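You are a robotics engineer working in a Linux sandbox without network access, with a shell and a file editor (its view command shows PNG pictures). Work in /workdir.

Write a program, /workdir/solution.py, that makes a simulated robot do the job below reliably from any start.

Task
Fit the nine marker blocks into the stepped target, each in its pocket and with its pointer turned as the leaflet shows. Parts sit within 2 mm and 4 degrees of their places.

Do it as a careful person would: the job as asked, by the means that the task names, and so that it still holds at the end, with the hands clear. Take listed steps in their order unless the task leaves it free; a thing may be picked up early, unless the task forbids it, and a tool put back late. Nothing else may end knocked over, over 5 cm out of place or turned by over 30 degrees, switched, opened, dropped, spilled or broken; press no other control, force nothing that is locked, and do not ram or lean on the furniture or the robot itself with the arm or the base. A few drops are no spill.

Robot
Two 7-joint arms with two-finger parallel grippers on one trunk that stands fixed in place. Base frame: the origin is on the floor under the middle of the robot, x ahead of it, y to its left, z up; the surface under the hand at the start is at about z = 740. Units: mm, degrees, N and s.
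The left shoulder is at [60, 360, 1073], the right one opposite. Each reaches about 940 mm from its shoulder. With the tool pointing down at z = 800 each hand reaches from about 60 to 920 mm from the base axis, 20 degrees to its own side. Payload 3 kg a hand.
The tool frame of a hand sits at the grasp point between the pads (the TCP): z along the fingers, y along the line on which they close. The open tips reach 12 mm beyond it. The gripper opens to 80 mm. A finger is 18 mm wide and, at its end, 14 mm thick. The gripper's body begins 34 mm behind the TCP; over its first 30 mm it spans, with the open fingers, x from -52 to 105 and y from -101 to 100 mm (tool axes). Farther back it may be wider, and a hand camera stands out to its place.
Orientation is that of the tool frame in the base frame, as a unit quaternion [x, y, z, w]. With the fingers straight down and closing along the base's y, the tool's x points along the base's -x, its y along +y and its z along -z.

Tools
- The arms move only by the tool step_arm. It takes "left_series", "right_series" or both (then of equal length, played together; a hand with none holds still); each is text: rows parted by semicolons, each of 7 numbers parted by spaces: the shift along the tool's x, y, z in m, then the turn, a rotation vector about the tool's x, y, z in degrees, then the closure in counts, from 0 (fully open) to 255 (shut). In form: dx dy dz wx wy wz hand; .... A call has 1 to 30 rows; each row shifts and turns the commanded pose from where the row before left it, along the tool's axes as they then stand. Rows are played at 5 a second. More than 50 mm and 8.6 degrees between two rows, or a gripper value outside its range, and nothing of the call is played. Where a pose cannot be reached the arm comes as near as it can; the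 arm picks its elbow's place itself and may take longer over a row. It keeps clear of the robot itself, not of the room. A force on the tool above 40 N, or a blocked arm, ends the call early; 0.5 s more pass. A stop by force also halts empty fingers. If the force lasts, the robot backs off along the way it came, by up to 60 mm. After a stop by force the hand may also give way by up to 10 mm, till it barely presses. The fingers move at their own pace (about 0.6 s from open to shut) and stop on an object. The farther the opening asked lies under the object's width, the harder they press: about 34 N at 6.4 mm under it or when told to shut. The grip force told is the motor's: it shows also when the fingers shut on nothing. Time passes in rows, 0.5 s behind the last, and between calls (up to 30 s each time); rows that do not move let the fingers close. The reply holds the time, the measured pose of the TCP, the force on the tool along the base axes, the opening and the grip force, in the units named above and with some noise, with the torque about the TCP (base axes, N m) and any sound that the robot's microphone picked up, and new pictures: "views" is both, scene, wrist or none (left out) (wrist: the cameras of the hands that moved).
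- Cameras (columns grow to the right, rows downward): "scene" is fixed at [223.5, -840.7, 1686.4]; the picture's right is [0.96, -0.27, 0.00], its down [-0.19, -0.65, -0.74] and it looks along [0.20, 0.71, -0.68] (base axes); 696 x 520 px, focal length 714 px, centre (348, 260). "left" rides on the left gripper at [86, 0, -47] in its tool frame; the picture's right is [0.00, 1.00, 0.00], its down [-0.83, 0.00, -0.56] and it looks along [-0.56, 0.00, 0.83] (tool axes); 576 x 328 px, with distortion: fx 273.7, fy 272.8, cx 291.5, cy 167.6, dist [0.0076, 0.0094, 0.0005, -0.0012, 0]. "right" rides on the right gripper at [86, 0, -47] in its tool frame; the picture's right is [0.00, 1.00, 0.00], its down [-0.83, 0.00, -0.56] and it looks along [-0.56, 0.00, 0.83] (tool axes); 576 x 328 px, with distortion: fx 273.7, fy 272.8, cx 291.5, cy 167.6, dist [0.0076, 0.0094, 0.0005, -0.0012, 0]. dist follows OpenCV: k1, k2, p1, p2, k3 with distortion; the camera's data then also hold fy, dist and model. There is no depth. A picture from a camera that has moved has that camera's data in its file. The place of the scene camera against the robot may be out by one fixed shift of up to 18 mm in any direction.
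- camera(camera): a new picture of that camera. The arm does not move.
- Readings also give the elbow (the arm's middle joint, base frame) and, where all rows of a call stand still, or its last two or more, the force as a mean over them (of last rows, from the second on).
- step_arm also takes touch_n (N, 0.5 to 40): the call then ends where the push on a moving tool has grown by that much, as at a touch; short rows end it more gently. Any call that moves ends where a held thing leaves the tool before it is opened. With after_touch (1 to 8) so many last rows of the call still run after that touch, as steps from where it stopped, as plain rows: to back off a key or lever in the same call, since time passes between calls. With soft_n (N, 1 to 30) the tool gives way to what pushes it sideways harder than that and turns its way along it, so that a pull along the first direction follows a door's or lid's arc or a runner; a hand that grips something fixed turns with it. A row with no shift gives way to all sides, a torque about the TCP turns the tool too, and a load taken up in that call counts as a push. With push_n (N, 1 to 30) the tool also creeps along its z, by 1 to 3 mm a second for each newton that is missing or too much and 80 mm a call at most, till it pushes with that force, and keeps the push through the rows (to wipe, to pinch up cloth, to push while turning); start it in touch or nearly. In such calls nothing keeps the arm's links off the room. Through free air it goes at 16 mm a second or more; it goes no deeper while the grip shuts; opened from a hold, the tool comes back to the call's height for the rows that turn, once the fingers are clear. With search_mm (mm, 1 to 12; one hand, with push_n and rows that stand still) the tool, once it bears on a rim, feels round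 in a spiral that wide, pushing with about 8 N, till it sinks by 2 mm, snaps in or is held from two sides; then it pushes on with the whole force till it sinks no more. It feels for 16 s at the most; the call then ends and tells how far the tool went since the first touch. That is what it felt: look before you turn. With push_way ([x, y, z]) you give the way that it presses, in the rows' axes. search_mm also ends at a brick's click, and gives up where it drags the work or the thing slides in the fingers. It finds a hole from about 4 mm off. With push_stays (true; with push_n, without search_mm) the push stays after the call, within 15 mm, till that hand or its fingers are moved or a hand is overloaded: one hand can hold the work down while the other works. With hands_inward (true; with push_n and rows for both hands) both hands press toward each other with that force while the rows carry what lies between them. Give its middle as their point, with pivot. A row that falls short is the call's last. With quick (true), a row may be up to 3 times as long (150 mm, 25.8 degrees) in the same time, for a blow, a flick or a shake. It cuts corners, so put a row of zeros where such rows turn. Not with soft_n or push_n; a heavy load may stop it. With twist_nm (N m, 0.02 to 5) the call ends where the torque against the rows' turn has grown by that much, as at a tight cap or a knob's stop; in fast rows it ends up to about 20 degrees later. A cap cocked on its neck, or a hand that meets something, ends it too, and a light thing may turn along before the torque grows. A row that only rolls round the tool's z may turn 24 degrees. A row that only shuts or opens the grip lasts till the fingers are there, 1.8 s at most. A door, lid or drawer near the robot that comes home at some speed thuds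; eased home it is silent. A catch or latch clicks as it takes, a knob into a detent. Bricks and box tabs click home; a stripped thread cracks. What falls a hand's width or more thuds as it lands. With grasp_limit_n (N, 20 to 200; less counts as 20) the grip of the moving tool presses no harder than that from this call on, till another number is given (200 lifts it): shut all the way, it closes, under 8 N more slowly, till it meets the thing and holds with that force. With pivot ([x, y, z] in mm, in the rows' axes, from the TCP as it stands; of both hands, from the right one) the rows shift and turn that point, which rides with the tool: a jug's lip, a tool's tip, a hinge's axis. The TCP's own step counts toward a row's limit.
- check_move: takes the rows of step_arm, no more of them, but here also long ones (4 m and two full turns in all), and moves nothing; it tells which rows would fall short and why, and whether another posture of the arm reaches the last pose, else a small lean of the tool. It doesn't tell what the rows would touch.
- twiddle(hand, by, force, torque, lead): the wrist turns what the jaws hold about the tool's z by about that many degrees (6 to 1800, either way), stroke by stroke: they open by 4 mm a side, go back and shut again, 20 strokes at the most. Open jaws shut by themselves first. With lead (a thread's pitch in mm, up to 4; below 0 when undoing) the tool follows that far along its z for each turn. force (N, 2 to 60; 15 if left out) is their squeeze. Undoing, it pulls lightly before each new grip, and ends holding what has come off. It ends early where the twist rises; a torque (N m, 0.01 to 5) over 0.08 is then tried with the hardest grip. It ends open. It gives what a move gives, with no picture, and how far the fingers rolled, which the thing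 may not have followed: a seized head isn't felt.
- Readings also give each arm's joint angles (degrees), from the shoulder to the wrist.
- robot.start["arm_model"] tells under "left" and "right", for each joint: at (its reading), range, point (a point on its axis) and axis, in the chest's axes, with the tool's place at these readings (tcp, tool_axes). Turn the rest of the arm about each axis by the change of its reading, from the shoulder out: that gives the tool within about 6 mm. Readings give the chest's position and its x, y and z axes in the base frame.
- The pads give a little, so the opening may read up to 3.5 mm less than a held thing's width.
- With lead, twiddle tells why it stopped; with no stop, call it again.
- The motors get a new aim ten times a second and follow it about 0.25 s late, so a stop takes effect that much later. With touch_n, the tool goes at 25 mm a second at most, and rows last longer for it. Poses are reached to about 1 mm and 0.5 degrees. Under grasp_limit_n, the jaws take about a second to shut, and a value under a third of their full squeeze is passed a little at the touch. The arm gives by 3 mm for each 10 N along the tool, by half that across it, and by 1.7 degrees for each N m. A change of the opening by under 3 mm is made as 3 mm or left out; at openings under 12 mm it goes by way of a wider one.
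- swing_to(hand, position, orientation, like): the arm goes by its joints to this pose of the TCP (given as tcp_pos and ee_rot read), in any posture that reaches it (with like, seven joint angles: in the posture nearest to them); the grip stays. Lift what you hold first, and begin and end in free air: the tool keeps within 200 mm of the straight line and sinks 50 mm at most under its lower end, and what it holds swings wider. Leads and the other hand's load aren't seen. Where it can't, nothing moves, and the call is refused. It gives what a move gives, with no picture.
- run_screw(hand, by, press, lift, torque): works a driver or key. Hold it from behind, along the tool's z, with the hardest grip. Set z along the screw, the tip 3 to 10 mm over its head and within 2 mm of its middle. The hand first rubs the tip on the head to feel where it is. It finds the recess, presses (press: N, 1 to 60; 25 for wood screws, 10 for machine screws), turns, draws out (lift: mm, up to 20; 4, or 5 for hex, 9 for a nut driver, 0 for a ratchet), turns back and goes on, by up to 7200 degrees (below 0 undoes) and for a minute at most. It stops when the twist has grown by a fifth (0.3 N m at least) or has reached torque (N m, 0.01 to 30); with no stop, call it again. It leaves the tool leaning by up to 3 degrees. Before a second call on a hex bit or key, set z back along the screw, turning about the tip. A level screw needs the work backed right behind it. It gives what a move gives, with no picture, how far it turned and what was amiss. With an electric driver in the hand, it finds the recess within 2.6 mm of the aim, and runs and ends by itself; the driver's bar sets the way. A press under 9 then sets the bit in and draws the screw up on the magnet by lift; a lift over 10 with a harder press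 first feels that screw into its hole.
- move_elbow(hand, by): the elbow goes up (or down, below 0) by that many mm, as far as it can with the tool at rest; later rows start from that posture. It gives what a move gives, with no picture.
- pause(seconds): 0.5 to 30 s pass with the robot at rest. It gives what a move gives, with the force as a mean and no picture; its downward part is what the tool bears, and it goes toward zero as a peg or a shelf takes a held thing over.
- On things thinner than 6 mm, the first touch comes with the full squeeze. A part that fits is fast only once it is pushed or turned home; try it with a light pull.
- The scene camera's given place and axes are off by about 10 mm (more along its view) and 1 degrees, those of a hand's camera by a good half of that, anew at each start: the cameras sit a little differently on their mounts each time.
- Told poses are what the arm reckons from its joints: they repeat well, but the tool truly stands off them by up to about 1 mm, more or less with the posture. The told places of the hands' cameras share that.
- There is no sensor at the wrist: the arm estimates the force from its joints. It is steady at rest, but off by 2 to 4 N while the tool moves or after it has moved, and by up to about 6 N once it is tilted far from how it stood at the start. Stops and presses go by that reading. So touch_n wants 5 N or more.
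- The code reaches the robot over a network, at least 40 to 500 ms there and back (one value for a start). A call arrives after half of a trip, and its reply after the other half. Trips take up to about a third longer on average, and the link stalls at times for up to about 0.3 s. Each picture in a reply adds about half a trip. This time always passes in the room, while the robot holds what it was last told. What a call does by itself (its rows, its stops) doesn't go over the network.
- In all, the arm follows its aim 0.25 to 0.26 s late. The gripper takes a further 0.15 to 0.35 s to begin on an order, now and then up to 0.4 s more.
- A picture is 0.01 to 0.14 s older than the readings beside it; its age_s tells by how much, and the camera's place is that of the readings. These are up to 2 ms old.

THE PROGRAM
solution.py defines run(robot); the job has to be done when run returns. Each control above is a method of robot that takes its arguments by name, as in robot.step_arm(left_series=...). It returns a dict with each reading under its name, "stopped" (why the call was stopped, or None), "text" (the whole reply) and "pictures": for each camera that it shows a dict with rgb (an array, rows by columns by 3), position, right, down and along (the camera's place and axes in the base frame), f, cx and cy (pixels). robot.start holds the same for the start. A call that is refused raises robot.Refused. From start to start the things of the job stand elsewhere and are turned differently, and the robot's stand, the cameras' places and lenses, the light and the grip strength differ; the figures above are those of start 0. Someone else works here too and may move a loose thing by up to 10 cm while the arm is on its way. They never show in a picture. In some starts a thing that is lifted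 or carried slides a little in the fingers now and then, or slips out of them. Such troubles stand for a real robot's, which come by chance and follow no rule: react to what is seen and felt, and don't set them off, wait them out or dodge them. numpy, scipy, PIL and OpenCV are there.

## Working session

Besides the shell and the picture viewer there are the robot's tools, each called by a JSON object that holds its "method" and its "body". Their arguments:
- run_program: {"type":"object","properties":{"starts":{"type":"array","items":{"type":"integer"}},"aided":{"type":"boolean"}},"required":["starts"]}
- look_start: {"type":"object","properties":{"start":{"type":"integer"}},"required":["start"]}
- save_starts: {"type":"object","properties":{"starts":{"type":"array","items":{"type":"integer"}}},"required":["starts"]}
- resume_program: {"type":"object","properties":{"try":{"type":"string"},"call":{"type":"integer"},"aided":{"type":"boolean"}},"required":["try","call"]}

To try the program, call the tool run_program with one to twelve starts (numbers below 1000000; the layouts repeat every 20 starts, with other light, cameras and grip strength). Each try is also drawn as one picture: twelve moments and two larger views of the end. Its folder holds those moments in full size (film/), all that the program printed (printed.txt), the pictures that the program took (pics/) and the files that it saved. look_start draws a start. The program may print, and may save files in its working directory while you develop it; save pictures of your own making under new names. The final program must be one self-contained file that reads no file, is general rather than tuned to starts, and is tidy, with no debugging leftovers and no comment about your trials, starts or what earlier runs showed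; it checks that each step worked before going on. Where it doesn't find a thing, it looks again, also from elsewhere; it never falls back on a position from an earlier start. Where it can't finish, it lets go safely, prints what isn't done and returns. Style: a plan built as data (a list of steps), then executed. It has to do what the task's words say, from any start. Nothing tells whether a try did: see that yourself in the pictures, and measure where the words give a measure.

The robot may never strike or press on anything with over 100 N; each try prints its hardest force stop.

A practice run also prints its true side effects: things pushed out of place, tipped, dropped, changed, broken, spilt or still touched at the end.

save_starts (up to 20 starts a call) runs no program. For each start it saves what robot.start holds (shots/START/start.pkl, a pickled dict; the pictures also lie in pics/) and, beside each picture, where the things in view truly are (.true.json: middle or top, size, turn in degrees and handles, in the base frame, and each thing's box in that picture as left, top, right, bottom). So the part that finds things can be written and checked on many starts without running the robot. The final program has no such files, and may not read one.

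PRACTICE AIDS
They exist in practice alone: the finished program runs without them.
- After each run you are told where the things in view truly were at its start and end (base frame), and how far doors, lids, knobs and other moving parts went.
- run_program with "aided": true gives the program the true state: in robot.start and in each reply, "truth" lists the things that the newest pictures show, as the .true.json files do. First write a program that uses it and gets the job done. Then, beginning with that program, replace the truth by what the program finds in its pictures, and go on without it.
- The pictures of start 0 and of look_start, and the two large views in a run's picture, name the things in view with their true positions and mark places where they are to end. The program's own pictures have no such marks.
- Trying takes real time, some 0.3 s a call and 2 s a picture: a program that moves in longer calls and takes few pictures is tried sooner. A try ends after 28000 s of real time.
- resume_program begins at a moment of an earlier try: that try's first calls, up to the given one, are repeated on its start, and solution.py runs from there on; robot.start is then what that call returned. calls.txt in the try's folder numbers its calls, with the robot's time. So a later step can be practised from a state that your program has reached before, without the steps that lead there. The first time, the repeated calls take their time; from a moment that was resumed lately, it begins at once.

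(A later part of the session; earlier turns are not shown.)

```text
truly, at the start (base frame, mm): marker block middle [546.0, -208.0, 752.0], turned 2.0 degrees; marker block middle [499.0, 184.0, 752.0], turned -141.0 degrees; marker block middle [328.0, -146.0, 752.0], turned 144.0 degrees; marker block middle [290.0, -61.0, 752.0], turned 73.0 degrees; marker block middle [329.0, 84.0, 752.0], turned 126.0 degrees; marker block middle [418.0, 217.0, 752.0], turned 108.0 degrees; marker block middle [405.0, -205.0, 752.0], turned 171.0 degrees; marker block middle [397.0, 150.0, 752.0], turned 175.0 degrees; marker block middle [472.0, -185.0, 752.0], turned 82.0 degrees; green plug middle [449.0, -374.0, 747.0], turned -90.0 degrees; green plug middle [449.0, -426.0, 747.0], turned -90.0 degrees; green lead middle [349.0, -400.0, 743.0]; red plug middle [447.0, -479.0, 747.0], turned -90.0 degrees; red lead middle [350.0, -505.0, 743.0]; red plug middle [447.0, -531.0, 747.0], turned -90.0 degrees; leaflet middle [759.0, -35.0, 873.0], turned -108.0 degrees
truly, at the end (base frame, mm): marker block middle [458.0, 76.0, 764.0], turned 0.0 degrees; marker block middle [458.0, 5.0, 764.0], turned -90.0 degrees; marker block middle [458.0, -65.0, 764.0], turned 90.0 degrees; marker block middle [514.0, 75.0, 780.0], turned -180.0 degrees; marker block middle [514.0, 5.0, 780.0], turned 90.0 degrees; marker block middle [514.0, -64.0, 780.0], turned 0.0 degrees; marker block middle [570.0, 76.0, 796.0], turned -90.0 degrees; marker block middle [570.0, 5.0, 796.0], turned -180.0 degrees; marker block middle [570.0, -65.0, 796.0], turned 0.0 degrees; brown mailer back wall middle [465.0, 615.0, 741.0], turned to -0.0 degrees (shut 90.0, open 0.0); brown mailer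 lid middle [541.0, 615.0, 741.0], turned to -0.0 degrees (shut 90.0, open 0.0); red plug middle [447.0, -531.0, 747.0], turned -90.0 degrees; brown mailer tuck flap middle [613.0, 615.0, 741.0], turned to -0.0 degrees (shut 90.0, open 0.0); brown mailer middle [388.0, 615.0, 741.0], turned -90.0 degrees; brown mailer right lid wing middle [542.0, 509.0, 741.0], turned to 0.0 degrees (shut 90.0, open 0.0); brown mailer right back ear middle [463.0, 500.0, 741.0], turned to 0.0 degrees (shut 90.0, open 0.0)
truly, parts that move: brown mailer back wall turns from 90 (shut) to 0 (open) degrees: -0 at the start, -0 to -0 on the way, -0 at the end; brown mailer lid turns from 90 (shut) to 0 (open) degrees: -0 at the start, -0 to -0 on the way, -0 at the end; brown mailer tuck flap turns from 90 (shut) to 0 (open) degrees: -0 at the start, -0 to -0 on the way, -0 at the end; brown mailer right lid wing turns from 90 (shut) to 0 (open) degrees: 0 at the start, 0 to 0 on the way, 0 at the end; brown mailer right back ear turns from 90 (shut) to 0 (open) degrees: 0 at the start, 0 to 0 on the way, 0 at the end; brown mailer right outer wall turns from 90 (shut) to 0 (open) degrees: -0 at the start, -0 to -0 on the way, -0 at the end; brown mailer right inner wall turns from 90 (shut) to 0 (open) degrees: 0 at the start, 0 to 0 on the way, 0 at the end; brown mailer right front ear turns from 90 (shut) to 0 (open) degrees: -0 at the start, -0 to -0 on the way, -0 at the end
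fit the green block: the right hand did not arrive: stopped in row 3 (right hand): the held thing left the tool; the commanded pose is now the measured one
All nine blocks are in their pockets.

start 319: the program ran to its end; ended at 373 s after 218 calls; force stops 0; side effects: none; picture: runs/016_start319/film.png
truly, at the start (base frame, mm): marker block middle [452.0, -298.0, 752.0], turned 140.0 degrees; marker block middle [568.0, 80.0, 752.0], turned 114.0 degrees; marker block middle [431.0, -28.0, 752.0], turned -99.0 degrees; marker block middle [585.0, -302.0, 752.0], turned 56.0 degrees; marker block middle [703.0, 156.0, 752.0], turned -141.0 degrees; marker block middle [642.0, 76.0, 752.0], turned 37.0 degrees; marker block middle [468.0, -107.0, 752.0], turned 111.0 degrees; marker block middle [471.0, 42.0, 752.0], turned 97.0 degrees; marker block middle [698.0, -344.0, 752.0], turned 28.0 degrees; green plug middle [549.0, -474.0, 747.0], turned -90.0 degrees; marker tin middle [544.0, 247.0, 752.0], turned -95.0 degrees; green plug middle [549.0, -526.0, 747.0], turned -90.0 degrees; green lead middle [449.0, -500.0, 743.0]; pocket camera middle [635.0, 246.0, 754.0], turned -86.0 degrees; red plug middle [547.0, -579.0, 747.0], turned -90.0 degrees; red lead middle [449.0, -605.0, 743.0]
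truly, at the end (base frame, mm): marker block middle [558.0, -25.0, 764.0], turned 0.0 degrees; marker block middle [558.0, -95.0, 764.0], turned -90.0 degrees; marker block middle [558.0, -165.0, 764.0], turned 90.0 degrees; marker block middle [614.0, -25.0, 780.0], turned -180.0 degrees; marker block middle [614.0, -95.0, 780.0], turned 90.0 degrees; marker block middle [614.0, -165.0, 780.0], turned 0.0 degrees; marker block middle [670.0, -25.0, 796.0], turned -90.0 degrees; marker block middle [670.0, -95.0, 796.0], turned -180.0 degrees; marker block middle [670.0, -165.0, 796.0], turned 0.0 degrees; brown mailer left outer wall middle [488.0, 637.0, 741.0], turned to -0.0 degrees (shut 90.0, open 0.0); red plug middle [547.0, -631.0, 747.0], turned -90.0 degrees; brown mailer left wall top middle [488.0, 665.0, 741.0], turned to -0.0 degrees (shut 90.0, open 0.0); brown mailer left inner wall middle [488.0, 693.0, 741.0], turned to 0.0 degrees (shut 90.0, open 0.0); red lead middle [449.0, -605.0, 743.0]; brown mailer left back ear middle [563.0, 630.0, 741.0], turned to 0.0 degrees (shut 90.0, open 0.0); red plug middle [547.0, -579.0, 747.0], turned -90.0 degrees
truly, parts that move: brown mailer left outer wall turns from 90 (shut) to 0 (open) degrees: -0 at the start, -0 to -0 on the way, -0 at the end; brown mailer left wall top turns from 90 (shut) to 0 (open) degrees: -0 at the start, -0 to -0 on the way, -0 at the end; brown mailer left inner wall turns from 90 (shut) to 0 (open) degrees: 0 at the start, 0 to 0 on the way, 0 at the end; brown mailer left front ear turns from 90 (shut) to 0 (open) degrees: -0 at the start, -0 to -0 on the way, -0 at the end; brown mailer back wall turns from 90 (shut) to 0 (open) degrees: -0 at the start, -0 to -0 on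 the way, -0 at the end; brown mailer front wall turns from 90 (shut) to 0 (open) degrees: 0 at the start, 0 to 0 on the way, 0 at the end; brown mailer right inner wall turns from 90 (shut) to 0 (open) degrees: 0 at the start, 0 to 0 on the way, 0 at the end; brown mailer right back ear turns from 90 (shut) to 0 (open) degrees: 0 at the start, 0 to 0 on the way, 0 at the end
All nine blocks are in their pockets.
```

```bash
cd /workdir && ls runs/016_start306 && ls runs/016_start306/pics | tail -5 && python - <<'E'
import glob,cv2,numpy as np
ims=[]
for d in sorted(glob.glob('runs/016_start*')):
    p=sorted(glob.glob(d+'/pics/*.png'))[-1]
    im=cv2.imread(p)[:, 108:468]; im=im.copy(); cv2.putText(im,d[-3:],(5,20),0,0.7,(0,255,255),2); ims.append(im)
cv2.imwrite('dev/m016.png',np.vstack([np.hstack(ims[i:i+4]) for i in range(0,12,4)]))
E
grep -n "" runs/016_start306/calls.txt | cut -c1-160 | sed -n 1,6p
```

```text
calls.txt
film
film.png
pics
printed.txt
solution.py
275_left.png
280_left.json
280_left.png
285_right.json
285_right.png
1:1 4.0 s step_arm
2:2 4.6 s check_move
3:3 7.2 s step_arm
4:4 7.7 s camera
5:5 8.5 s check_move
6:6 11.5 s step_arm
```

View /workdir/dev/m016.png

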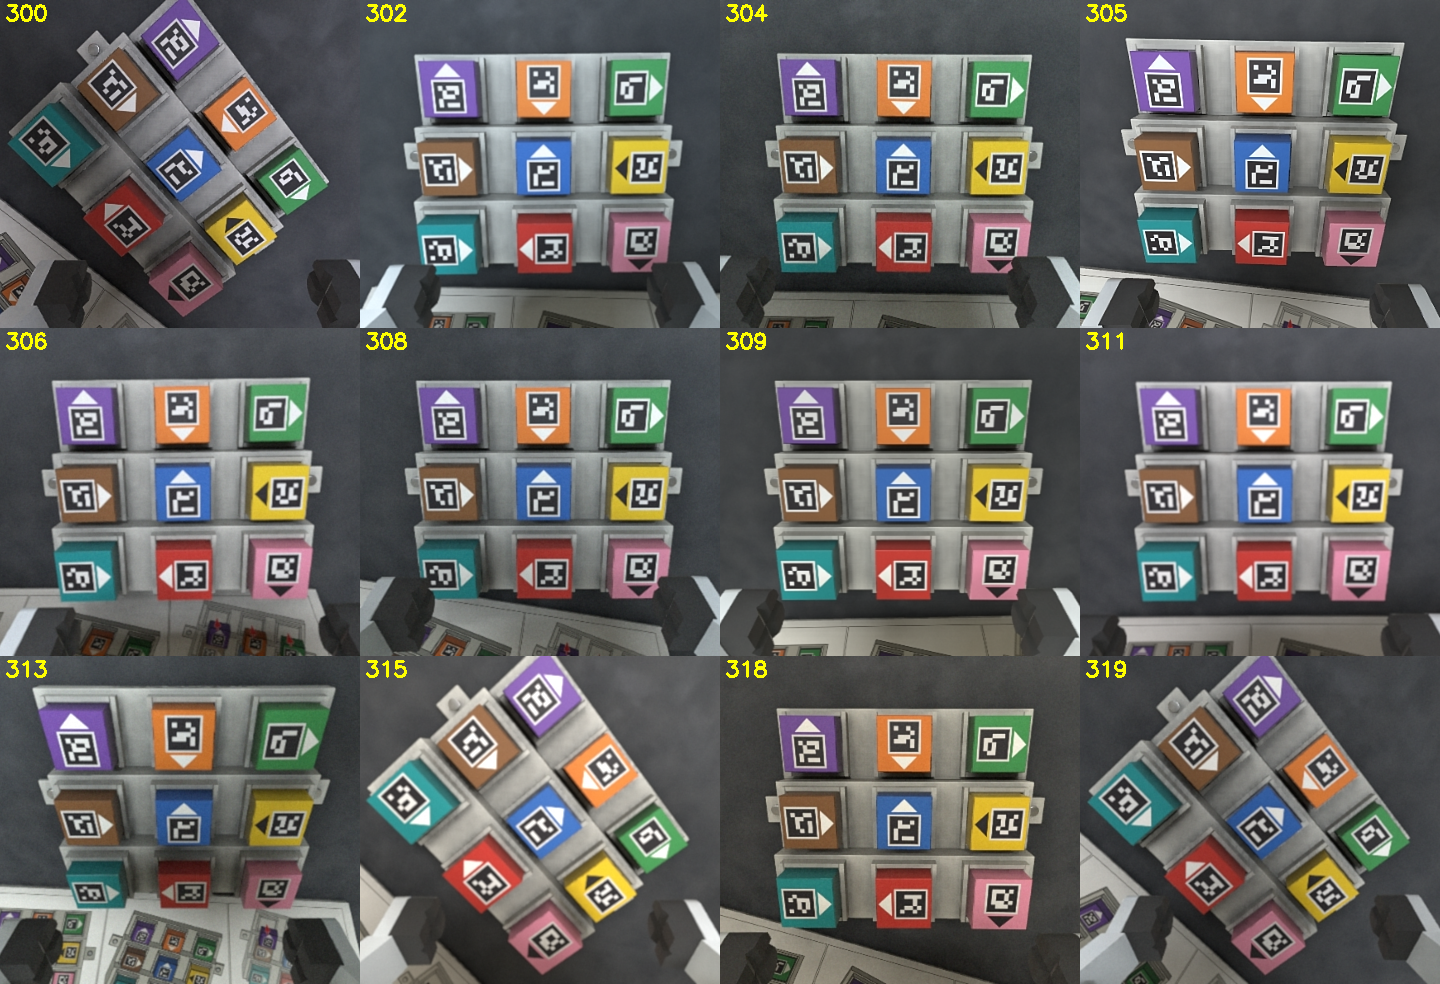

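```bash
cd /workdir && python - <<'E'
import glob,cv2,numpy as np,json
fs=sorted(glob.glob('runs/016_start306/pics/*.png'))
print([f.split('/')[-1] for f in fs])
ims=[]
for f in fs:
    im=cv2.imread(f)
    if im.shape[0]!=328: continue
    im=cv2.resize(im,(200,114),interpolation=cv2.INTER_AREA); cv2.putText(im,f.split('/')[-1][:5],(3,12),0,0.45,(0,255,255),1); ims.append(im)
while len(ims)%8: ims.append(np.zeros_like(ims[0]))
cv2.imwrite('dev/m306.png',np.vstack([np.hstack(ims[i:i+8]) for i in range(0,len(ims),8)]))
sc=cv2.imread('start0/pics/000_scene.png'); print(sc.shape)
a=cv2.imread(sorted(glob.glob('runs/016_start313/pics/*.png'))[-1])
a=cv2.resize(cv2.rotate(a,cv2.ROTATE_180),None,fx=2,fy=2,interpolation=cv2.INTER_CUBIC)
cv2.imwrite('dev/m313.png',a)
E
ls runs/016_start313/pics | head -20; cat runs/016_start306/printed.txt
```

```text
['000_left.png', '000_right.png', '000_scene.png', '005_left.png', '008_left.png', '012_left.png', '018_right.png', '021_right.png', '025_right.png', '029_right.png', '033_right.png', '038_left.png', '043_left.png', '047_left.png', '051_left.png', '059_left.png', '062_left.png', '067_left.png', '071_left.png', '078_left.png', '081_left.png', '088_left.png', '094_right.png', '101_right.png', '104_right.png', '111_right.png', '115_right.png', '122_right.png', '125_right.png', '131_right.png', '137_left.png', '144_left.png', '146_left.png', '151_left.png', '155_left.png', '162_left.png', '164_left.png', '170_left.png', '175_right.png', '183_right.png', '187_right.png', '190_right.png', '197_right.png', '199_right.png', '205_right.png', '209_right.png', '215_right.png', '217_right.png', '223_right.png', '227_left.png', '234_left.png', '236_left.png', '241_left.png', '246_right.png', '252_right.png', '254_right.png', '261_right.png', '266_left.png',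 '273_left.png', '275_left.png', '280_left.png', '285_right.png']
(520, 696, 3)
000_left.json
000_left.png
000_right.json
000_right.png
000_scene.json
000_scene.png
005_left.json
005_left.png
008_left.json
008_left.png
011_left.json
011_left.png
017_right.json
017_right.png
020_right.json
020_right.png
024_right.json
024_right.png
028_right.json
028_right.png
fit the blue block: the blue block is not in the fingers
All nine blocks are in their pockets.
```

View /workdir/dev/m306.png

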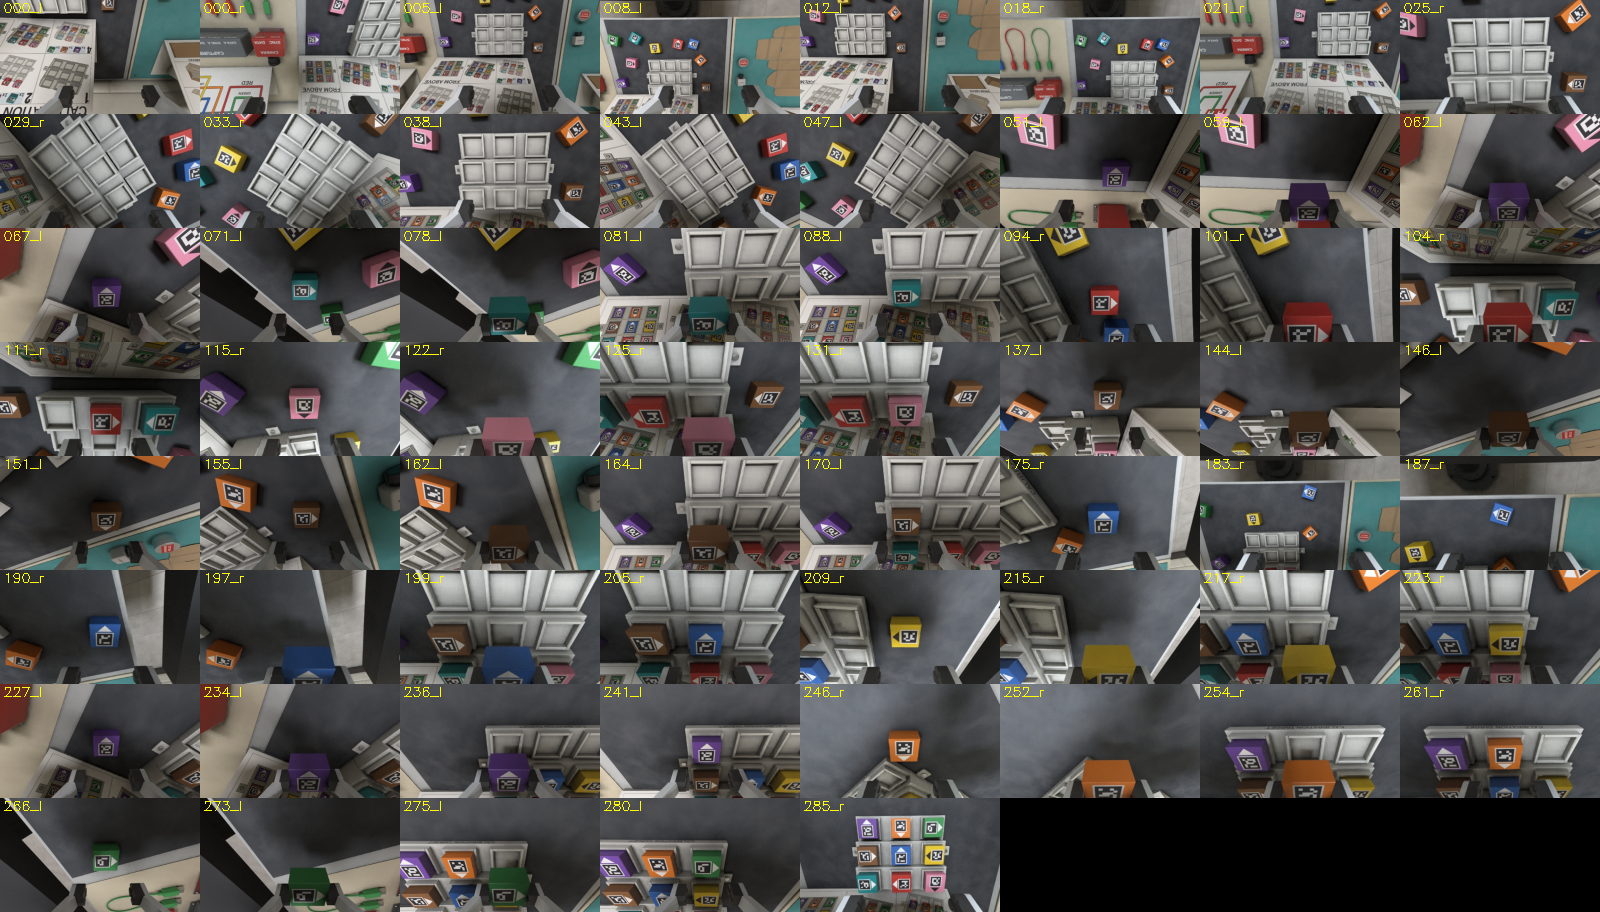

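```bash
cd /workdir && python - <<'E'
import glob,cv2,numpy as np
a=cv2.rotate(cv2.imread('runs/016_start306/pics/005_left.png'),cv2.ROTATE_180)
b=cv2.rotate(cv2.imread('runs/016_start306/pics/285_right.png'),cv2.ROTATE_180)
c=cv2.rotate(cv2.imread('runs/016_start306/pics/000_right.png'),cv2.ROTATE_180)
d=cv2.rotate(cv2.imread('runs/016_start306/pics/000_left.png'),cv2.ROTATE_180)
m=np.vstack([np.hstack([a,b]),np.hstack([c,d])])
cv2.imwrite('dev/mleaf.png',cv2.resize(m,None,fx=1.5,fy=1.5,interpolation=cv2.INTER_CUBIC))
E
md5sum solution.py
```

```text
171c97ac407fcad3f006ed612961e4c9  solution.py
```

View /workdir/dev/mleaf.png

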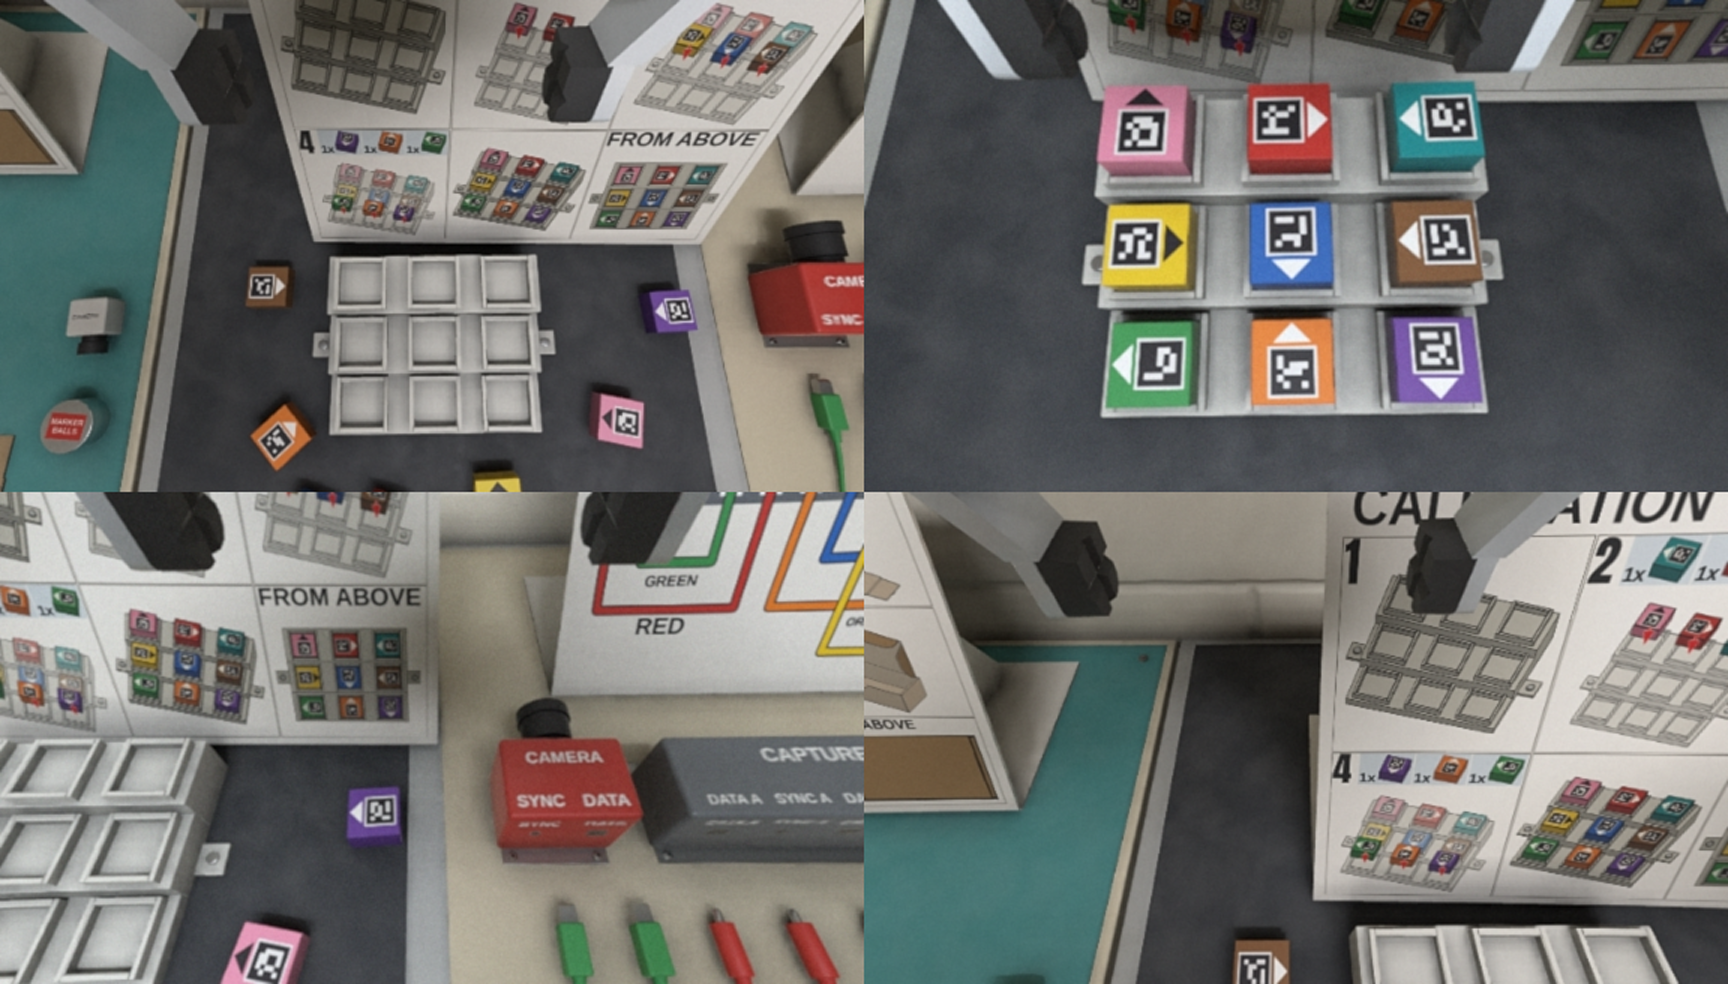

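{"method": "run_program", "body": {"starts": [301,303,307,310,312,314,316,317]}}

```text
start 301: the program ran to its end; ended at 590 s after 342 calls; force stops 0; side effects: none; picture: runs/017_start301/film.png
truly, at the start (base frame, mm): marker block middle [554.0, -102.0, 752.0], turned 124.0 degrees; marker block middle [600.0, 275.0, 752.0], turned -120.0 degrees; marker block middle [465.0, -143.0, 752.0], turned -116.0 degrees; marker block middle [779.0, -152.0, 752.0], turned -5.0 degrees; marker block middle [447.0, -38.0, 752.0], turned 124.0 degrees; marker block middle [417.0, 302.0, 752.0], turned -62.0 degrees; marker block middle [335.0, 123.0, 752.0], turned -52.0 degrees; marker block middle [423.0, 135.0, 752.0], turned 68.0 degrees; marker block middle [411.0, 64.0, 752.0], turned 88.0 degrees; green plug middle [499.0, -274.0, 747.0], turned -90.0 degrees; green plug middle [499.0, -326.0, 747.0], turned -90.0 degrees; red plug middle [497.0, -379.0, 747.0], turned -90.0 degrees; green lead middle [399.0, -300.0, 743.0]; red plug middle [497.0, -431.0, 747.0], turned -90.0 degrees; pocket camera middle [585.0, 446.0, 754.0], turned -86.0 degrees; marker tin middle [494.0, 447.0, 752.0], turned -95.0 degrees
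truly, at the end (base frame, mm): marker block middle [508.0, 175.0, 764.0], turned 0.0 degrees; marker block middle [508.0, 105.0, 764.0], turned -90.0 degrees; marker block middle [508.0, 35.0, 764.0], turned 90.0 degrees; marker block middle [564.0, 175.0, 780.0], turned 180.0 degrees; marker block middle [564.0, 105.0, 780.0], turned 90.0 degrees; marker block middle [564.0, 35.0, 780.0], turned 0.0 degrees; marker block middle [620.0, 175.0, 796.0], turned -90.0 degrees; marker block middle [620.0, 105.0, 796.0], turned 180.0 degrees; marker block middle [620.0, 35.0, 796.0], turned 0.0 degrees; brown mailer right back ear middle [513.0, 600.0, 741.0], turned to 0.0 degrees (shut 90.0, open 0.0); brown mailer back wall middle [515.0, 715.0, 741.0], turned to -0.0 degrees (shut 90.0, open 0.0); brown mailer right outer wall middle [438.0, 593.0, 741.0], turned to -0.0 degrees (shut 90.0, open 0.0); brown mailer middle [438.0, 715.0, 741.0], turned -90.0 degrees; brown mailer right wall top middle [438.0, 565.0, 741.0], turned to -0.0 degrees (shut 90.0, open 0.0); brown mailer right lid wing middle [592.0, 608.0, 741.0], turned to 0.0 degrees (shut 90.0, open 0.0); brown mailer lid middle [591.0, 715.0, 741.0], turned to -0.0 degrees (shut 90.0, open 0.0)
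truly, parts that move: brown mailer right back ear turns from 90 (shut) to 0 (open) degrees: 0 at the start, 0 to 0 on the way, 0 at the end; brown mailer back wall turns from 90 (shut) to 0 (open) degrees: -0 at the start, -0 to -0 on the way, -0 at the end; brown mailer right outer wall turns from 90 (shut) to 0 (open) degrees: -0 at the start, -0 to -0 on the way, -0 at the end; brown mailer right lid wing turns from 90 (shut) to 0 (open) degrees: 0 at the start, 0 to 0 on the way, 0 at the end; brown mailer right wall top turns from 90 (shut) to 0 (open) degrees: -0 at the start, -0 to -0 on the way, -0 at the end; brown mailer lid turns from 90 (shut) to 0 (open) degrees: -0 at the start, -0 to -0 on the way, -0 at the end; brown mailer front wall turns from 90 (shut) to 0 (open) degrees: 0 at the start, 0 to 0 on the way, 0 at the end; brown mailer left back ear turns from 90 (shut) to 0 (open) degrees: 0 at the start, 0 to 0 on the way, 0 at the end
fit the red block: the right hand did not arrive: stopped in row 5 (right hand): the held thing left the tool; the commanded pose is now the measured one
fit the yellow block: the right hand did not arrive: stopped in row 3 (right hand): the held thing left the tool; the commanded pose is now the measured one
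fit the purple block: the right hand did not arrive: stopped in row 4 (right hand): the held thing left the tool; the commanded pose is now the measured one
All nine blocks are in their pockets.

start 303: the program ran to its end; ended at 423 s after 215 calls; force stops 0; side effects: none; picture: runs/017_start303/film.png
truly, at the start (base frame, mm): marker block middle [510.0, -240.0, 752.0], turned 163.0 degrees; marker block middle [292.0, 139.0, 752.0], turned -68.0 degrees; marker block middle [579.0, 106.0, 752.0], turned 52.0 degrees; marker block middle [302.0, -209.0, 752.0], turned 12.0 degrees; marker block middle [384.0, -43.0, 752.0], turned 167.0 degrees; marker block middle [605.0, 186.0, 752.0], turned 69.0 degrees; marker block middle [367.0, -127.0, 752.0], turned 65.0 degrees; marker block middle [467.0, 163.0, 752.0], turned -73.0 degrees; marker block middle [517.0, -315.0, 752.0], turned -155.0 degrees; green plug middle [449.0, -424.0, 747.0], turned -90.0 degrees; green plug middle [449.0, -476.0, 747.0], turned -90.0 degrees; red plug middle [447.0, -529.0, 747.0], turned -90.0 degrees; red plug middle [447.0, -581.0, 747.0], turned -90.0 degrees; green lead middle [349.0, -450.0, 743.0]; pocket camera middle [535.0, 297.0, 754.0], turned -86.0 degrees; leaflet middle [753.0, -90.0, 873.0], turned -84.0 degrees
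truly, at the end (base frame, mm): marker block middle [458.0, 26.0, 764.0], turned 0.0 degrees; marker block middle [458.0, -45.0, 764.0], turned -90.0 degrees; marker block middle [458.0, -115.0, 764.0], turned 90.0 degrees; marker block middle [514.0, 25.0, 780.0], turned -180.0 degrees; marker block middle [514.0, -45.0, 780.0], turned 90.0 degrees; marker block middle [514.0, -115.0, 780.0], turned 0.0 degrees; marker block middle [570.0, 25.0, 796.0], turned -90.0 degrees; marker block middle [570.0, -45.0, 796.0], turned 180.0 degrees; marker block middle [570.0, -115.0, 796.0], turned 0.0 degrees; brown mailer left lid wing middle [542.0, 672.0, 741.0], turned to 0.0 degrees (shut 90.0, open 0.0); red plug middle [447.0, -581.0, 747.0], turned -90.0 degrees; brown mailer back wall middle [465.0, 565.0, 741.0], turned to -0.0 degrees (shut 90.0, open 0.0); brown mailer lid middle [541.0, 565.0, 741.0], turned to -0.0 degrees (shut 90.0, open 0.0); red plug middle [447.0, -529.0, 747.0], turned -90.0 degrees; brown mailer middle [388.0, 565.0, 741.0], turned -90.0 degrees; brown mailer tuck flap middle [613.0, 565.0, 741.0], turned to -0.0 degrees (shut 90.0, open 0.0)
truly, parts that move: brown mailer back wall turns from 90 (shut) to 0 (open) degrees: -0 at the start, -0 to -0 on the way, -0 at the end; brown mailer lid turns from 90 (shut) to 0 (open) degrees: -0 at the start, -0 to -0 on the way, -0 at the end; brown mailer tuck flap turns from 90 (shut) to 0 (open) degrees: -0 at the start, -0 to -0 on the way, -0 at the end; brown mailer right lid wing turns from 90 (shut) to 0 (open) degrees: 0 at the start, 0 to 0 on the way, 0 at the end; brown mailer right back ear turns from 90 (shut) to 0 (open) degrees: 0 at the start, 0 to 0 on the way, 0 at the end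; brown mailer front wall turns from 90 (shut) to 0 (open) degrees: 0 at the start, 0 to 0 on the way, 0 at the end; brown mailer left lid wing turns from 90 (shut) to 0 (open) degrees: 0 at the start, 0 to 0 on the way, 0 at the end; brown mailer left back ear turns from 90 (shut) to 0 (open) degrees: 0 at the start, 0 to 0 on the way, 0 at the end
All nine blocks are in their pockets.

start 307: the program ran to its end; ended at 370 s after 196 calls; force stops 0; side effects: none; picture: runs/017_start307/film.png
truly, at the start (base frame, mm): marker block middle [624.0, -182.0, 752.0], turned -84.0 degrees; marker block middle [552.0, 208.0, 752.0], turned 139.0 degrees; marker block middle [411.0, 235.0, 752.0], turned -77.0 degrees; marker block middle [453.0, -182.0, 752.0], turned -76.0 degrees; marker block middle [422.0, 91.0, 752.0], turned 32.0 degrees; marker block middle [393.0, 162.0, 752.0], turned 61.0 degrees; marker block middle [361.0, -28.0, 752.0], turned -144.0 degrees; marker block middle [446.0, -114.0, 752.0], turned -165.0 degrees; marker block middle [455.0, -257.0, 752.0], turned 62.0 degrees; pocket camera middle [585.0, 347.0, 754.0], turned -86.0 degrees; marker tin middle [494.0, 347.0, 752.0], turned -95.0 degrees; green plug middle [499.0, -374.0, 747.0], turned -90.0 degrees; green plug middle [499.0, -426.0, 747.0], turned -90.0 degrees; red plug middle [497.0, -479.0, 747.0], turned -90.0 degrees; green lead middle [399.0, -400.0, 743.0]; leaflet middle [824.0, 4.0, 873.0], turned -91.0 degrees
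truly, at the end (base frame, mm): marker block middle [508.0, 75.0, 764.0], turned 0.0 degrees; marker block middle [508.0, 5.0, 764.0], turned -90.0 degrees; marker block middle [508.0, -65.0, 764.0], turned 90.0 degrees; marker block middle [564.0, 75.0, 780.0], turned -180.0 degrees; marker block middle [564.0, 5.0, 780.0], turned 90.0 degrees; marker block middle [564.0, -64.0, 780.0], turned 0.0 degrees; marker block middle [620.0, 75.0, 796.0], turned -90.0 degrees; marker block middle [620.0, 5.0, 796.0], turned -180.0 degrees; marker block middle [620.0, -64.0, 796.0], turned 0.0 degrees; brown mailer back wall middle [515.0, 615.0, 741.0], turned to -0.0 degrees (shut 90.0, open 0.0); brown mailer middle [438.0, 615.0, 741.0], turned -90.0 degrees; brown mailer left back ear middle [513.0, 731.0, 741.0], turned to 0.0 degrees (shut 90.0, open 0.0); brown mailer lid middle [591.0, 615.0, 741.0], turned to -0.0 degrees (shut 90.0, open 0.0); red plug middle [497.0, -531.0, 747.0], turned -90.0 degrees; brown mailer left outer wall middle [438.0, 737.0, 741.0], turned to -0.0 degrees (shut 90.0, open 0.0); brown mailer left lid wing middle [592.0, 722.0, 741.0], turned to 0.0 degrees (shut 90.0, open 0.0)
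truly, parts that move: brown mailer back wall turns from 90 (shut) to 0 (open) degrees: -0 at the start, -0 to -0 on the way, -0 at the end; brown mailer left back ear turns from 90 (shut) to 0 (open) degrees: 0 at the start, 0 to 0 on the way, 0 at the end; brown mailer lid turns from 90 (shut) to 0 (open) degrees: -0 at the start, -0 to -0 on the way, -0 at the end; brown mailer left outer wall turns from 90 (shut) to 0 (open) degrees: -0 at the start, -0 to -0 on the way, -0 at the end; brown mailer left wall top turns from 90 (shut) to 0 (open) degrees: -0 at the start, -0 to -0 on the way, -0 at the end; brown mailer front wall turns from 90 (shut) to 0 (open) degrees: 0 at the start, 0 to 0 on the way, 0 at the end; brown mailer right back ear turns from 90 (shut) to 0 (open) degrees: 0 at the start, 0 to 0 on the way, 0 at the end; brown mailer right inner wall turns from 90 (shut) to 0 (open) degrees: 0 at the start, 0 to 0 on the way, 0 at the end
All nine blocks are in their pockets.

start 310: the program ran to its end; ended at 358 s after 198 calls; force stops 0; side effects: none; picture: runs/017_start310/film.png
truly, at the start (base frame, mm): marker block middle [313.0, -213.0, 752.0], turned 168.0 degrees; marker block middle [561.0, 162.0, 752.0], turned -158.0 degrees; marker block middle [376.0, 83.0, 752.0], turned -70.0 degrees; marker block middle [377.0, -138.0, 752.0], turned 111.0 degrees; marker block middle [508.0, 231.0, 752.0], turned -111.0 degrees; marker block middle [425.0, 178.0, 752.0], turned -62.0 degrees; marker block middle [279.0, 45.0, 752.0], turned 166.0 degrees; marker block middle [303.0, -46.0, 752.0], turned 45.0 degrees; marker block middle [449.0, -231.0, 752.0], turned 146.0 degrees; leaflet middle [760.0,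 -36.0, 873.0], turned -103.0 degrees; pocket camera middle [535.0, 346.0, 754.0], turned -86.0 degrees; green plug middle [449.0, -374.0, 747.0], turned -90.0 degrees; marker tin middle [444.0, 347.0, 752.0], turned -95.0 degrees; green plug middle [449.0, -426.0, 747.0], turned -90.0 degrees; green lead middle [349.0, -400.0, 743.0]; red plug middle [447.0, -479.0, 747.0], turned -90.0 degrees
truly, at the end (base frame, mm): marker block middle [458.0, 75.0, 764.0], turned 0.0 degrees; marker block middle [458.0, 5.0, 764.0], turned -90.0 degrees; marker block middle [458.0, -65.0, 764.0], turned 90.0 degrees; marker block middle [514.0, 75.0, 780.0], turned 180.0 degrees; marker block middle [514.0, 5.0, 780.0], turned 90.0 degrees; marker block middle [514.0, -65.0, 780.0], turned 0.0 degrees; marker block middle [570.0, 75.0, 796.0], turned -90.0 degrees; marker block middle [570.0, 5.0, 796.0], turned 180.0 degrees; marker block middle [570.0, -65.0, 796.0], turned 0.0 degrees; red plug middle [447.0, -531.0, 747.0], turned -90.0 degrees; red plug middle [447.0, -479.0, 747.0], turned -90.0 degrees; red lead middle [349.0, -505.0, 743.0]; green plug middle [449.0, -426.0, 747.0], turned -90.0 degrees; wiring chart middle [768.0, -610.0, 873.0], turned -90.0 degrees; green plug middle [449.0, -374.0, 747.0], turned -90.0 degrees; green lead middle [349.0, -400.0, 743.0]
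truly, parts that move: brown mailer back wall turns from 90 (shut) to 0 (open) degrees: -0 at the start, -0 to -0 on the way, -0 at the end; brown mailer lid turns from 90 (shut) to 0 (open) degrees: -0 at the start, -0 to -0 on the way, -0 at the end; brown mailer tuck flap turns from 90 (shut) to 0 (open) degrees: -0 at the start, -0 to -0 on the way, -0 at the end; brown mailer right lid wing turns from 90 (shut) to 0 (open) degrees: 0 at the start, 0 to 0 on the way, 0 at the end; brown mailer right back ear turns from 90 (shut) to 0 (open) degrees: 0 at the start, 0 to 0 on the way, 0 at the end; brown mailer right outer wall turns from 90 (shut) to 0 (open) degrees: -0 at the start, -0 to -0 on the way, -0 at the end; brown mailer right inner wall turns from 90 (shut) to 0 (open) degrees: 0 at the start, 0 to 0 on the way, 0 at the end; brown mailer right wall top turns from 90 (shut) to 0 (open) degrees: -0 at the start, -0 to -0 on the way, -0 at the end
All nine blocks are in their pockets.

start 312: the program ran to its end; ended at 346 s after 198 calls; force stops 0; side effects: none; picture: runs/017_start312/film.png
truly, at the start (base frame, mm): marker block middle [657.0, -214.0, 752.0], turned 1.0 degrees; marker block middle [510.0, 199.0, 752.0], turned -100.0 degrees; marker block middle [405.0, -216.0, 752.0], turned 148.0 degrees; marker block middle [467.0, -62.0, 752.0], turned -15.0 degrees; marker block middle [390.0, -103.0, 752.0], turned 176.0 degrees; marker block middle [677.0, 264.0, 752.0], turned -89.0 degrees; marker block middle [504.0, -142.0, 752.0], turned 158.0 degrees; marker block middle [591.0, 220.0, 752.0], turned -102.0 degrees; marker block middle [565.0, -270.0, 752.0], turned -21.0 degrees; leaflet middle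 [862.0, -9.0, 873.0], turned -109.0 degrees; green lead middle [449.0, -400.0, 743.0]; green plug middle [549.0, -374.0, 747.0], turned -90.0 degrees; pocket camera middle [635.0, 347.0, 754.0], turned -86.0 degrees; marker tin middle [544.0, 347.0, 752.0], turned -95.0 degrees; green plug middle [549.0, -426.0, 747.0], turned -90.0 degrees; red plug middle [547.0, -479.0, 747.0], turned -90.0 degrees
truly, at the end (base frame, mm): marker block middle [558.0, 75.0, 764.0], turned 0.0 degrees; marker block middle [558.0, 5.0, 764.0], turned -90.0 degrees; marker block middle [558.0, -64.0, 764.0], turned 90.0 degrees; marker block middle [614.0, 75.0, 780.0], turned 180.0 degrees; marker block middle [614.0, 5.0, 780.0], turned 90.0 degrees; marker block middle [614.0, -65.0, 780.0], turned 0.0 degrees; marker block middle [670.0, 75.0, 796.0], turned -90.0 degrees; marker block middle [670.0, 5.0, 796.0], turned 180.0 degrees; marker block middle [670.0, -64.0, 796.0], turned 0.0 degrees; red plug middle [547.0, -531.0, 747.0], turned -90.0 degrees; red lead middle [450.0, -505.0, 743.0]; red plug middle [547.0, -479.0, 747.0], turned -90.0 degrees; brown mailer right inner wall middle [488.0, 437.0, 741.0], turned to 0.0 degrees (shut 90.0, open 0.0); green plug middle [549.0, -426.0, 747.0], turned -90.0 degrees; green lead middle [449.0, -400.0, 743.0]; green plug middle [549.0, -374.0, 747.0], turned -90.0 degrees
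truly, parts that move: brown mailer back wall turns from 90 (shut) to 0 (open) degrees: -0 at the start, -0 to -0 on the way, -0 at the end; brown mailer lid turns from 90 (shut) to 0 (open) degrees: -0 at the start, -0 to -0 on the way, -0 at the end; brown mailer right outer wall turns from 90 (shut) to 0 (open) degrees: -0 at the start, -0 to -0 on the way, -0 at the end; brown mailer right back ear turns from 90 (shut) to 0 (open) degrees: 0 at the start, 0 to 0 on the way, 0 at the end; brown mailer right wall top turns from 90 (shut) to 0 (open) degrees: -0 at the start, -0 to -0 on the way, -0 at the end; brown mailer right lid wing turns from 90 (shut) to 0 (open) degrees: 0 at the start, 0 to 0 on the way, 0 at the end; brown mailer right inner wall turns from 90 (shut) to 0 (open) degrees: 0 at the start, 0 to 0 on the way, 0 at the end
All nine blocks are in their pockets.

start 314: the program ran to its end; ended at 339 s after 197 calls; force stops 0; side effects: none; picture: runs/017_start314/film.png
truly, at the start (base frame, mm): marker block middle [400.0, -78.0, 752.0], turned -9.0 degrees; marker block middle [433.0, 180.0, 752.0], turned 34.0 degrees; marker block middle [401.0, -191.0, 752.0], turned -15.0 degrees; marker block middle [282.0, -73.0, 752.0], turned 152.0 degrees; marker block middle [351.0, 144.0, 752.0], turned 119.0 degrees; marker block middle [529.0, 136.0, 752.0], turned 107.0 degrees; marker block middle [301.0, -159.0, 752.0], turned 86.0 degrees; marker block middle [376.0, 20.0, 752.0], turned 166.0 degrees; marker block middle [326.0, -260.0, 752.0], turned 97.0 degrees; green plug middle [449.0, -424.0, 747.0], turned -90.0 degrees; leaflet middle [767.0, -70.0, 873.0], turned -101.0 degrees; green plug middle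 [449.0, -476.0, 747.0], turned -90.0 degrees; marker tin middle [444.0, 297.0, 752.0], turned -95.0 degrees; pocket camera middle [535.0, 296.0, 754.0], turned -86.0 degrees; green lead middle [349.0, -450.0, 743.0]; red plug middle [447.0, -529.0, 747.0], turned -90.0 degrees
truly, at the end (base frame, mm): marker block middle [458.0, 25.0, 764.0], turned 0.0 degrees; marker block middle [458.0, -45.0, 764.0], turned -90.0 degrees; marker block middle [458.0, -115.0, 764.0], turned 90.0 degrees; marker block middle [514.0, 25.0, 780.0], turned 180.0 degrees; marker block middle [514.0, -45.0, 780.0], turned 90.0 degrees; marker block middle [514.0, -115.0, 780.0], turned 0.0 degrees; marker block middle [570.0, 25.0, 796.0], turned -90.0 degrees; marker block middle [570.0, -45.0, 796.0], turned -180.0 degrees; marker block middle [570.0, -115.0, 796.0], turned 0.0 degrees; red plug middle [447.0, -581.0, 747.0], turned -90.0 degrees; red plug middle [447.0, -529.0, 747.0], turned -90.0 degrees; green plug middle [449.0, -476.0, 747.0], turned -90.0 degrees; green plug middle [449.0, -424.0, 747.0], turned -90.0 degrees; wiring chart middle [768.0, -660.0, 873.0], turned -90.0 degrees; leaflet middle [803.0, 565.0, 873.0], turned -90.0 degrees; pocket camera middle [535.0, 296.0, 754.0], turned -86.0 degrees
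truly, parts that move: brown mailer back wall turns from 90 (shut) to 0 (open) degrees: -0 at the start, -0 to -0 on the way, -0 at the end; brown mailer lid turns from 90 (shut) to 0 (open) degrees: -0 at the start, -0 to -0 on the way, -0 at the end; brown mailer tuck flap turns from 90 (shut) to 0 (open) degrees: -0 at the start, -0 to -0 on the way, -0 at the end; brown mailer right lid wing turns from 90 (shut) to 0 (open) degrees: 0 at the start, 0 to 0 on the way, 0 at the end; brown mailer right back ear turns from 90 (shut) to 0 (open) degrees: 0 at the start, 0 to 0 on the way, 0 at the end; brown mailer right outer wall turns from 90 (shut) to 0 (open) degrees: -0 at the start, -0 to -0 on the way, -0 at the end; brown mailer right inner wall turns from 90 (shut) to 0 (open) degrees: 0 at the start, 0 to 0 on the way, 0 at the end; brown mailer right wall top turns from 90 (shut) to 0 (open) degrees: -0 at the start, -0 to -0 on the way, -0 at the end
All nine blocks are in their pockets.

start 316: the program ran to its end; ended at 456 s after 260 calls; force stops 0; side effects: none; picture: runs/017_start316/film.png
truly, at the start (base frame, mm): marker block middle [689.0, -243.0, 752.0], turned -173.0 degrees; marker block middle [425.0, -53.0, 752.0], turned -99.0 degrees; marker block middle [495.0, -261.0, 752.0], turned 131.0 degrees; marker block middle [445.0, -177.0, 752.0], turned 149.0 degrees; marker block middle [654.0, 154.0, 752.0], turned -16.0 degrees; marker block middle [554.0, 211.0, 752.0], turned -113.0 degrees; marker block middle [580.0, -176.0, 752.0], turned 93.0 degrees; marker block middle [446.0, 171.0, 752.0], turned -138.0 degrees; marker block middle [406.0, 72.0, 752.0], turned 27.0 degrees; green plug middle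 [499.0, -374.0, 747.0], turned -90.0 degrees; green plug middle [499.0, -426.0, 747.0], turned -90.0 degrees; green lead middle [399.0, -400.0, 743.0]; red plug middle [497.0, -479.0, 747.0], turned -90.0 degrees; leaflet middle [824.0, 31.0, 873.0], turned -99.0 degrees; red lead middle [400.0, -505.0, 743.0]; red plug middle [497.0, -531.0, 747.0], turned -90.0 degrees
truly, at the end (base frame, mm): marker block middle [508.0, 76.0, 764.0], turned 0.0 degrees; marker block middle [508.0, 5.0, 764.0], turned -90.0 degrees; marker block middle [508.0, -65.0, 764.0], turned 90.0 degrees; marker block middle [564.0, 76.0, 780.0], turned -180.0 degrees; marker block middle [564.0, 5.0, 780.0], turned 90.0 degrees; marker block middle [564.0, -64.0, 780.0], turned 0.0 degrees; marker block middle [620.0, 75.0, 796.0], turned -90.0 degrees; marker block middle [620.0, 5.0, 796.0], turned -180.0 degrees; marker block middle [620.0, -64.0, 796.0], turned 1.0 degrees; red plug middle [497.0, -531.0, 747.0], turned -90.0 degrees; red plug middle [497.0, -479.0, 747.0], turned -90.0 degrees; red lead middle [400.0, -505.0, 743.0]; green plug middle [499.0, -426.0, 747.0], turned -90.0 degrees; green lead middle [399.0, -400.0, 743.0]; green plug middle [499.0, -374.0, 747.0], turned -90.0 degrees; wiring chart middle [818.0, -610.0, 873.0], turned -90.0 degrees
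truly, parts that move: brown mailer back wall turns from 90 (shut) to 0 (open) degrees: -0 at the start, -0 to -0 on the way, -0 at the end; brown mailer lid turns from 90 (shut) to 0 (open) degrees: -0 at the start, -0 to -0 on the way, -0 at the end; brown mailer right back ear turns from 90 (shut) to 0 (open) degrees: 0 at the start, 0 to 0 on the way, 0 at the end; brown mailer right outer wall turns from 90 (shut) to 0 (open) degrees: -0 at the start, -0 to -0 on the way, -0 at the end; brown mailer right lid wing turns from 90 (shut) to 0 (open) degrees: 0 at the start, 0 to 0 on the way, 0 at the end; brown mailer tuck flap turns from 90 (shut) to 0 (open) degrees: -0 at the start, -0 to -0 on the way, -0 at the end; brown mailer right inner wall turns from 90 (shut) to 0 (open) degrees: 0 at the start, 0 to 0 on the way, 0 at the end; brown mailer right wall top turns from 90 (shut) to 0 (open) degrees: -0 at the start, -0 to -0 on the way, -0 at the end
fit the red block: the right hand did not arrive: stopped in row 3 (right hand): the held thing left the tool; the commanded pose is now the measured one
fit the blue block: the left hand did not arrive: stopped in row 3 (left hand): the held thing left the tool; the commanded pose is now the measured one
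All nine blocks are in their pockets.

start 317: the program ran to its end; ended at 344 s after 198 calls; force stops 0; side effects: none; picture: runs/017_start317/film.png
truly, at the start (base frame, mm): marker block middle [540.0, -199.0, 752.0], turned 83.0 degrees; marker block middle [714.0, 214.0, 752.0], turned 81.0 degrees; marker block middle [329.0, -4.0, 752.0], turned -31.0 degrees; marker block middle [366.0, -156.0, 752.0], turned -173.0 degrees; marker block middle [344.0, 71.0, 752.0], turned 35.0 degrees; marker block middle [297.0, 178.0, 752.0], turned -133.0 degrees; marker block middle [450.0, -167.0, 752.0], turned 36.0 degrees; marker block middle [512.0, 173.0, 752.0], turned -17.0 degrees; marker block middle [304.0, -83.0, 752.0], turned -102.0 degrees; green plug middle [449.0, -374.0, 747.0], turned -90.0 degrees; green plug middle [449.0, -426.0, 747.0], turned -90.0 degrees; green lead middle [349.0, -400.0, 743.0]; red plug middle [447.0, -479.0, 747.0], turned -90.0 degrees; pocket camera middle [535.0, 347.0, 754.0], turned -86.0 degrees; red plug middle [447.0, -531.0, 747.0], turned -90.0 degrees; red lead middle [350.0, -505.0, 743.0]
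truly, at the end (base frame, mm): marker block middle [458.0, 76.0, 764.0], turned 0.0 degrees; marker block middle [458.0, 5.0, 764.0], turned -90.0 degrees; marker block middle [458.0, -65.0, 764.0], turned 90.0 degrees; marker block middle [514.0, 75.0, 780.0], turned -179.0 degrees; marker block middle [514.0, 5.0, 780.0], turned 90.0 degrees; marker block middle [514.0, -65.0, 780.0], turned 0.0 degrees; marker block middle [570.0, 75.0, 796.0], turned -90.0 degrees; marker block middle [570.0, 6.0, 796.0], turned 180.0 degrees; marker block middle [570.0, -65.0, 796.0], turned 0.0 degrees; brown mailer back wall middle [465.0, 615.0, 741.0], turned to -0.0 degrees (shut 90.0, open 0.0); brown mailer lid middle [541.0, 615.0, 741.0], turned to -0.0 degrees (shut 90.0, open 0.0); brown mailer left lid wing middle [542.0, 722.0, 741.0], turned to 0.0 degrees (shut 90.0, open 0.0); brown mailer left back ear middle [463.0, 731.0, 741.0], turned to 0.0 degrees (shut 90.0, open 0.0); red plug middle [447.0, -531.0, 747.0], turned -90.0 degrees; brown mailer middle [388.0, 615.0, 741.0], turned -90.0 degrees; brown mailer tuck flap middle [613.0, 615.0, 741.0], turned to -0.0 degrees (shut 90.0, open 0.0)
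truly, parts that move: brown mailer back wall turns from 90 (shut) to 0 (open) degrees: -0 at the start, -0 to -0 on the way, -0 at the end; brown mailer lid turns from 90 (shut) to 0 (open) degrees: -0 at the start, -0 to -0 on the way, -0 at the end; brown mailer tuck flap turns from 90 (shut) to 0 (open) degrees: -0 at the start, -0 to -0 on the way, -0 at the end; brown mailer right lid wing turns from 90 (shut) to 0 (open) degrees: 0 at the start, 0 to 0 on the way, 0 at the end; brown mailer right back ear turns from 90 (shut) to 0 (open) degrees: 0 at the start, 0 to 0 on the way, 0 at the end; brown mailer right outer wall turns from 90 (shut) to 0 (open) degrees: -0 at the start, -0 to -0 on the way, -0 at the end; brown mailer right inner wall turns from 90 (shut) to 0 (open) degrees: 0 at the start, 0 to 0 on the way, 0 at the end; brown mailer front wall turns from 90 (shut) to 0 (open) degrees: 0 at the start, 0 to 0 on the way, 0 at the end
All nine blocks are in their pockets.
```

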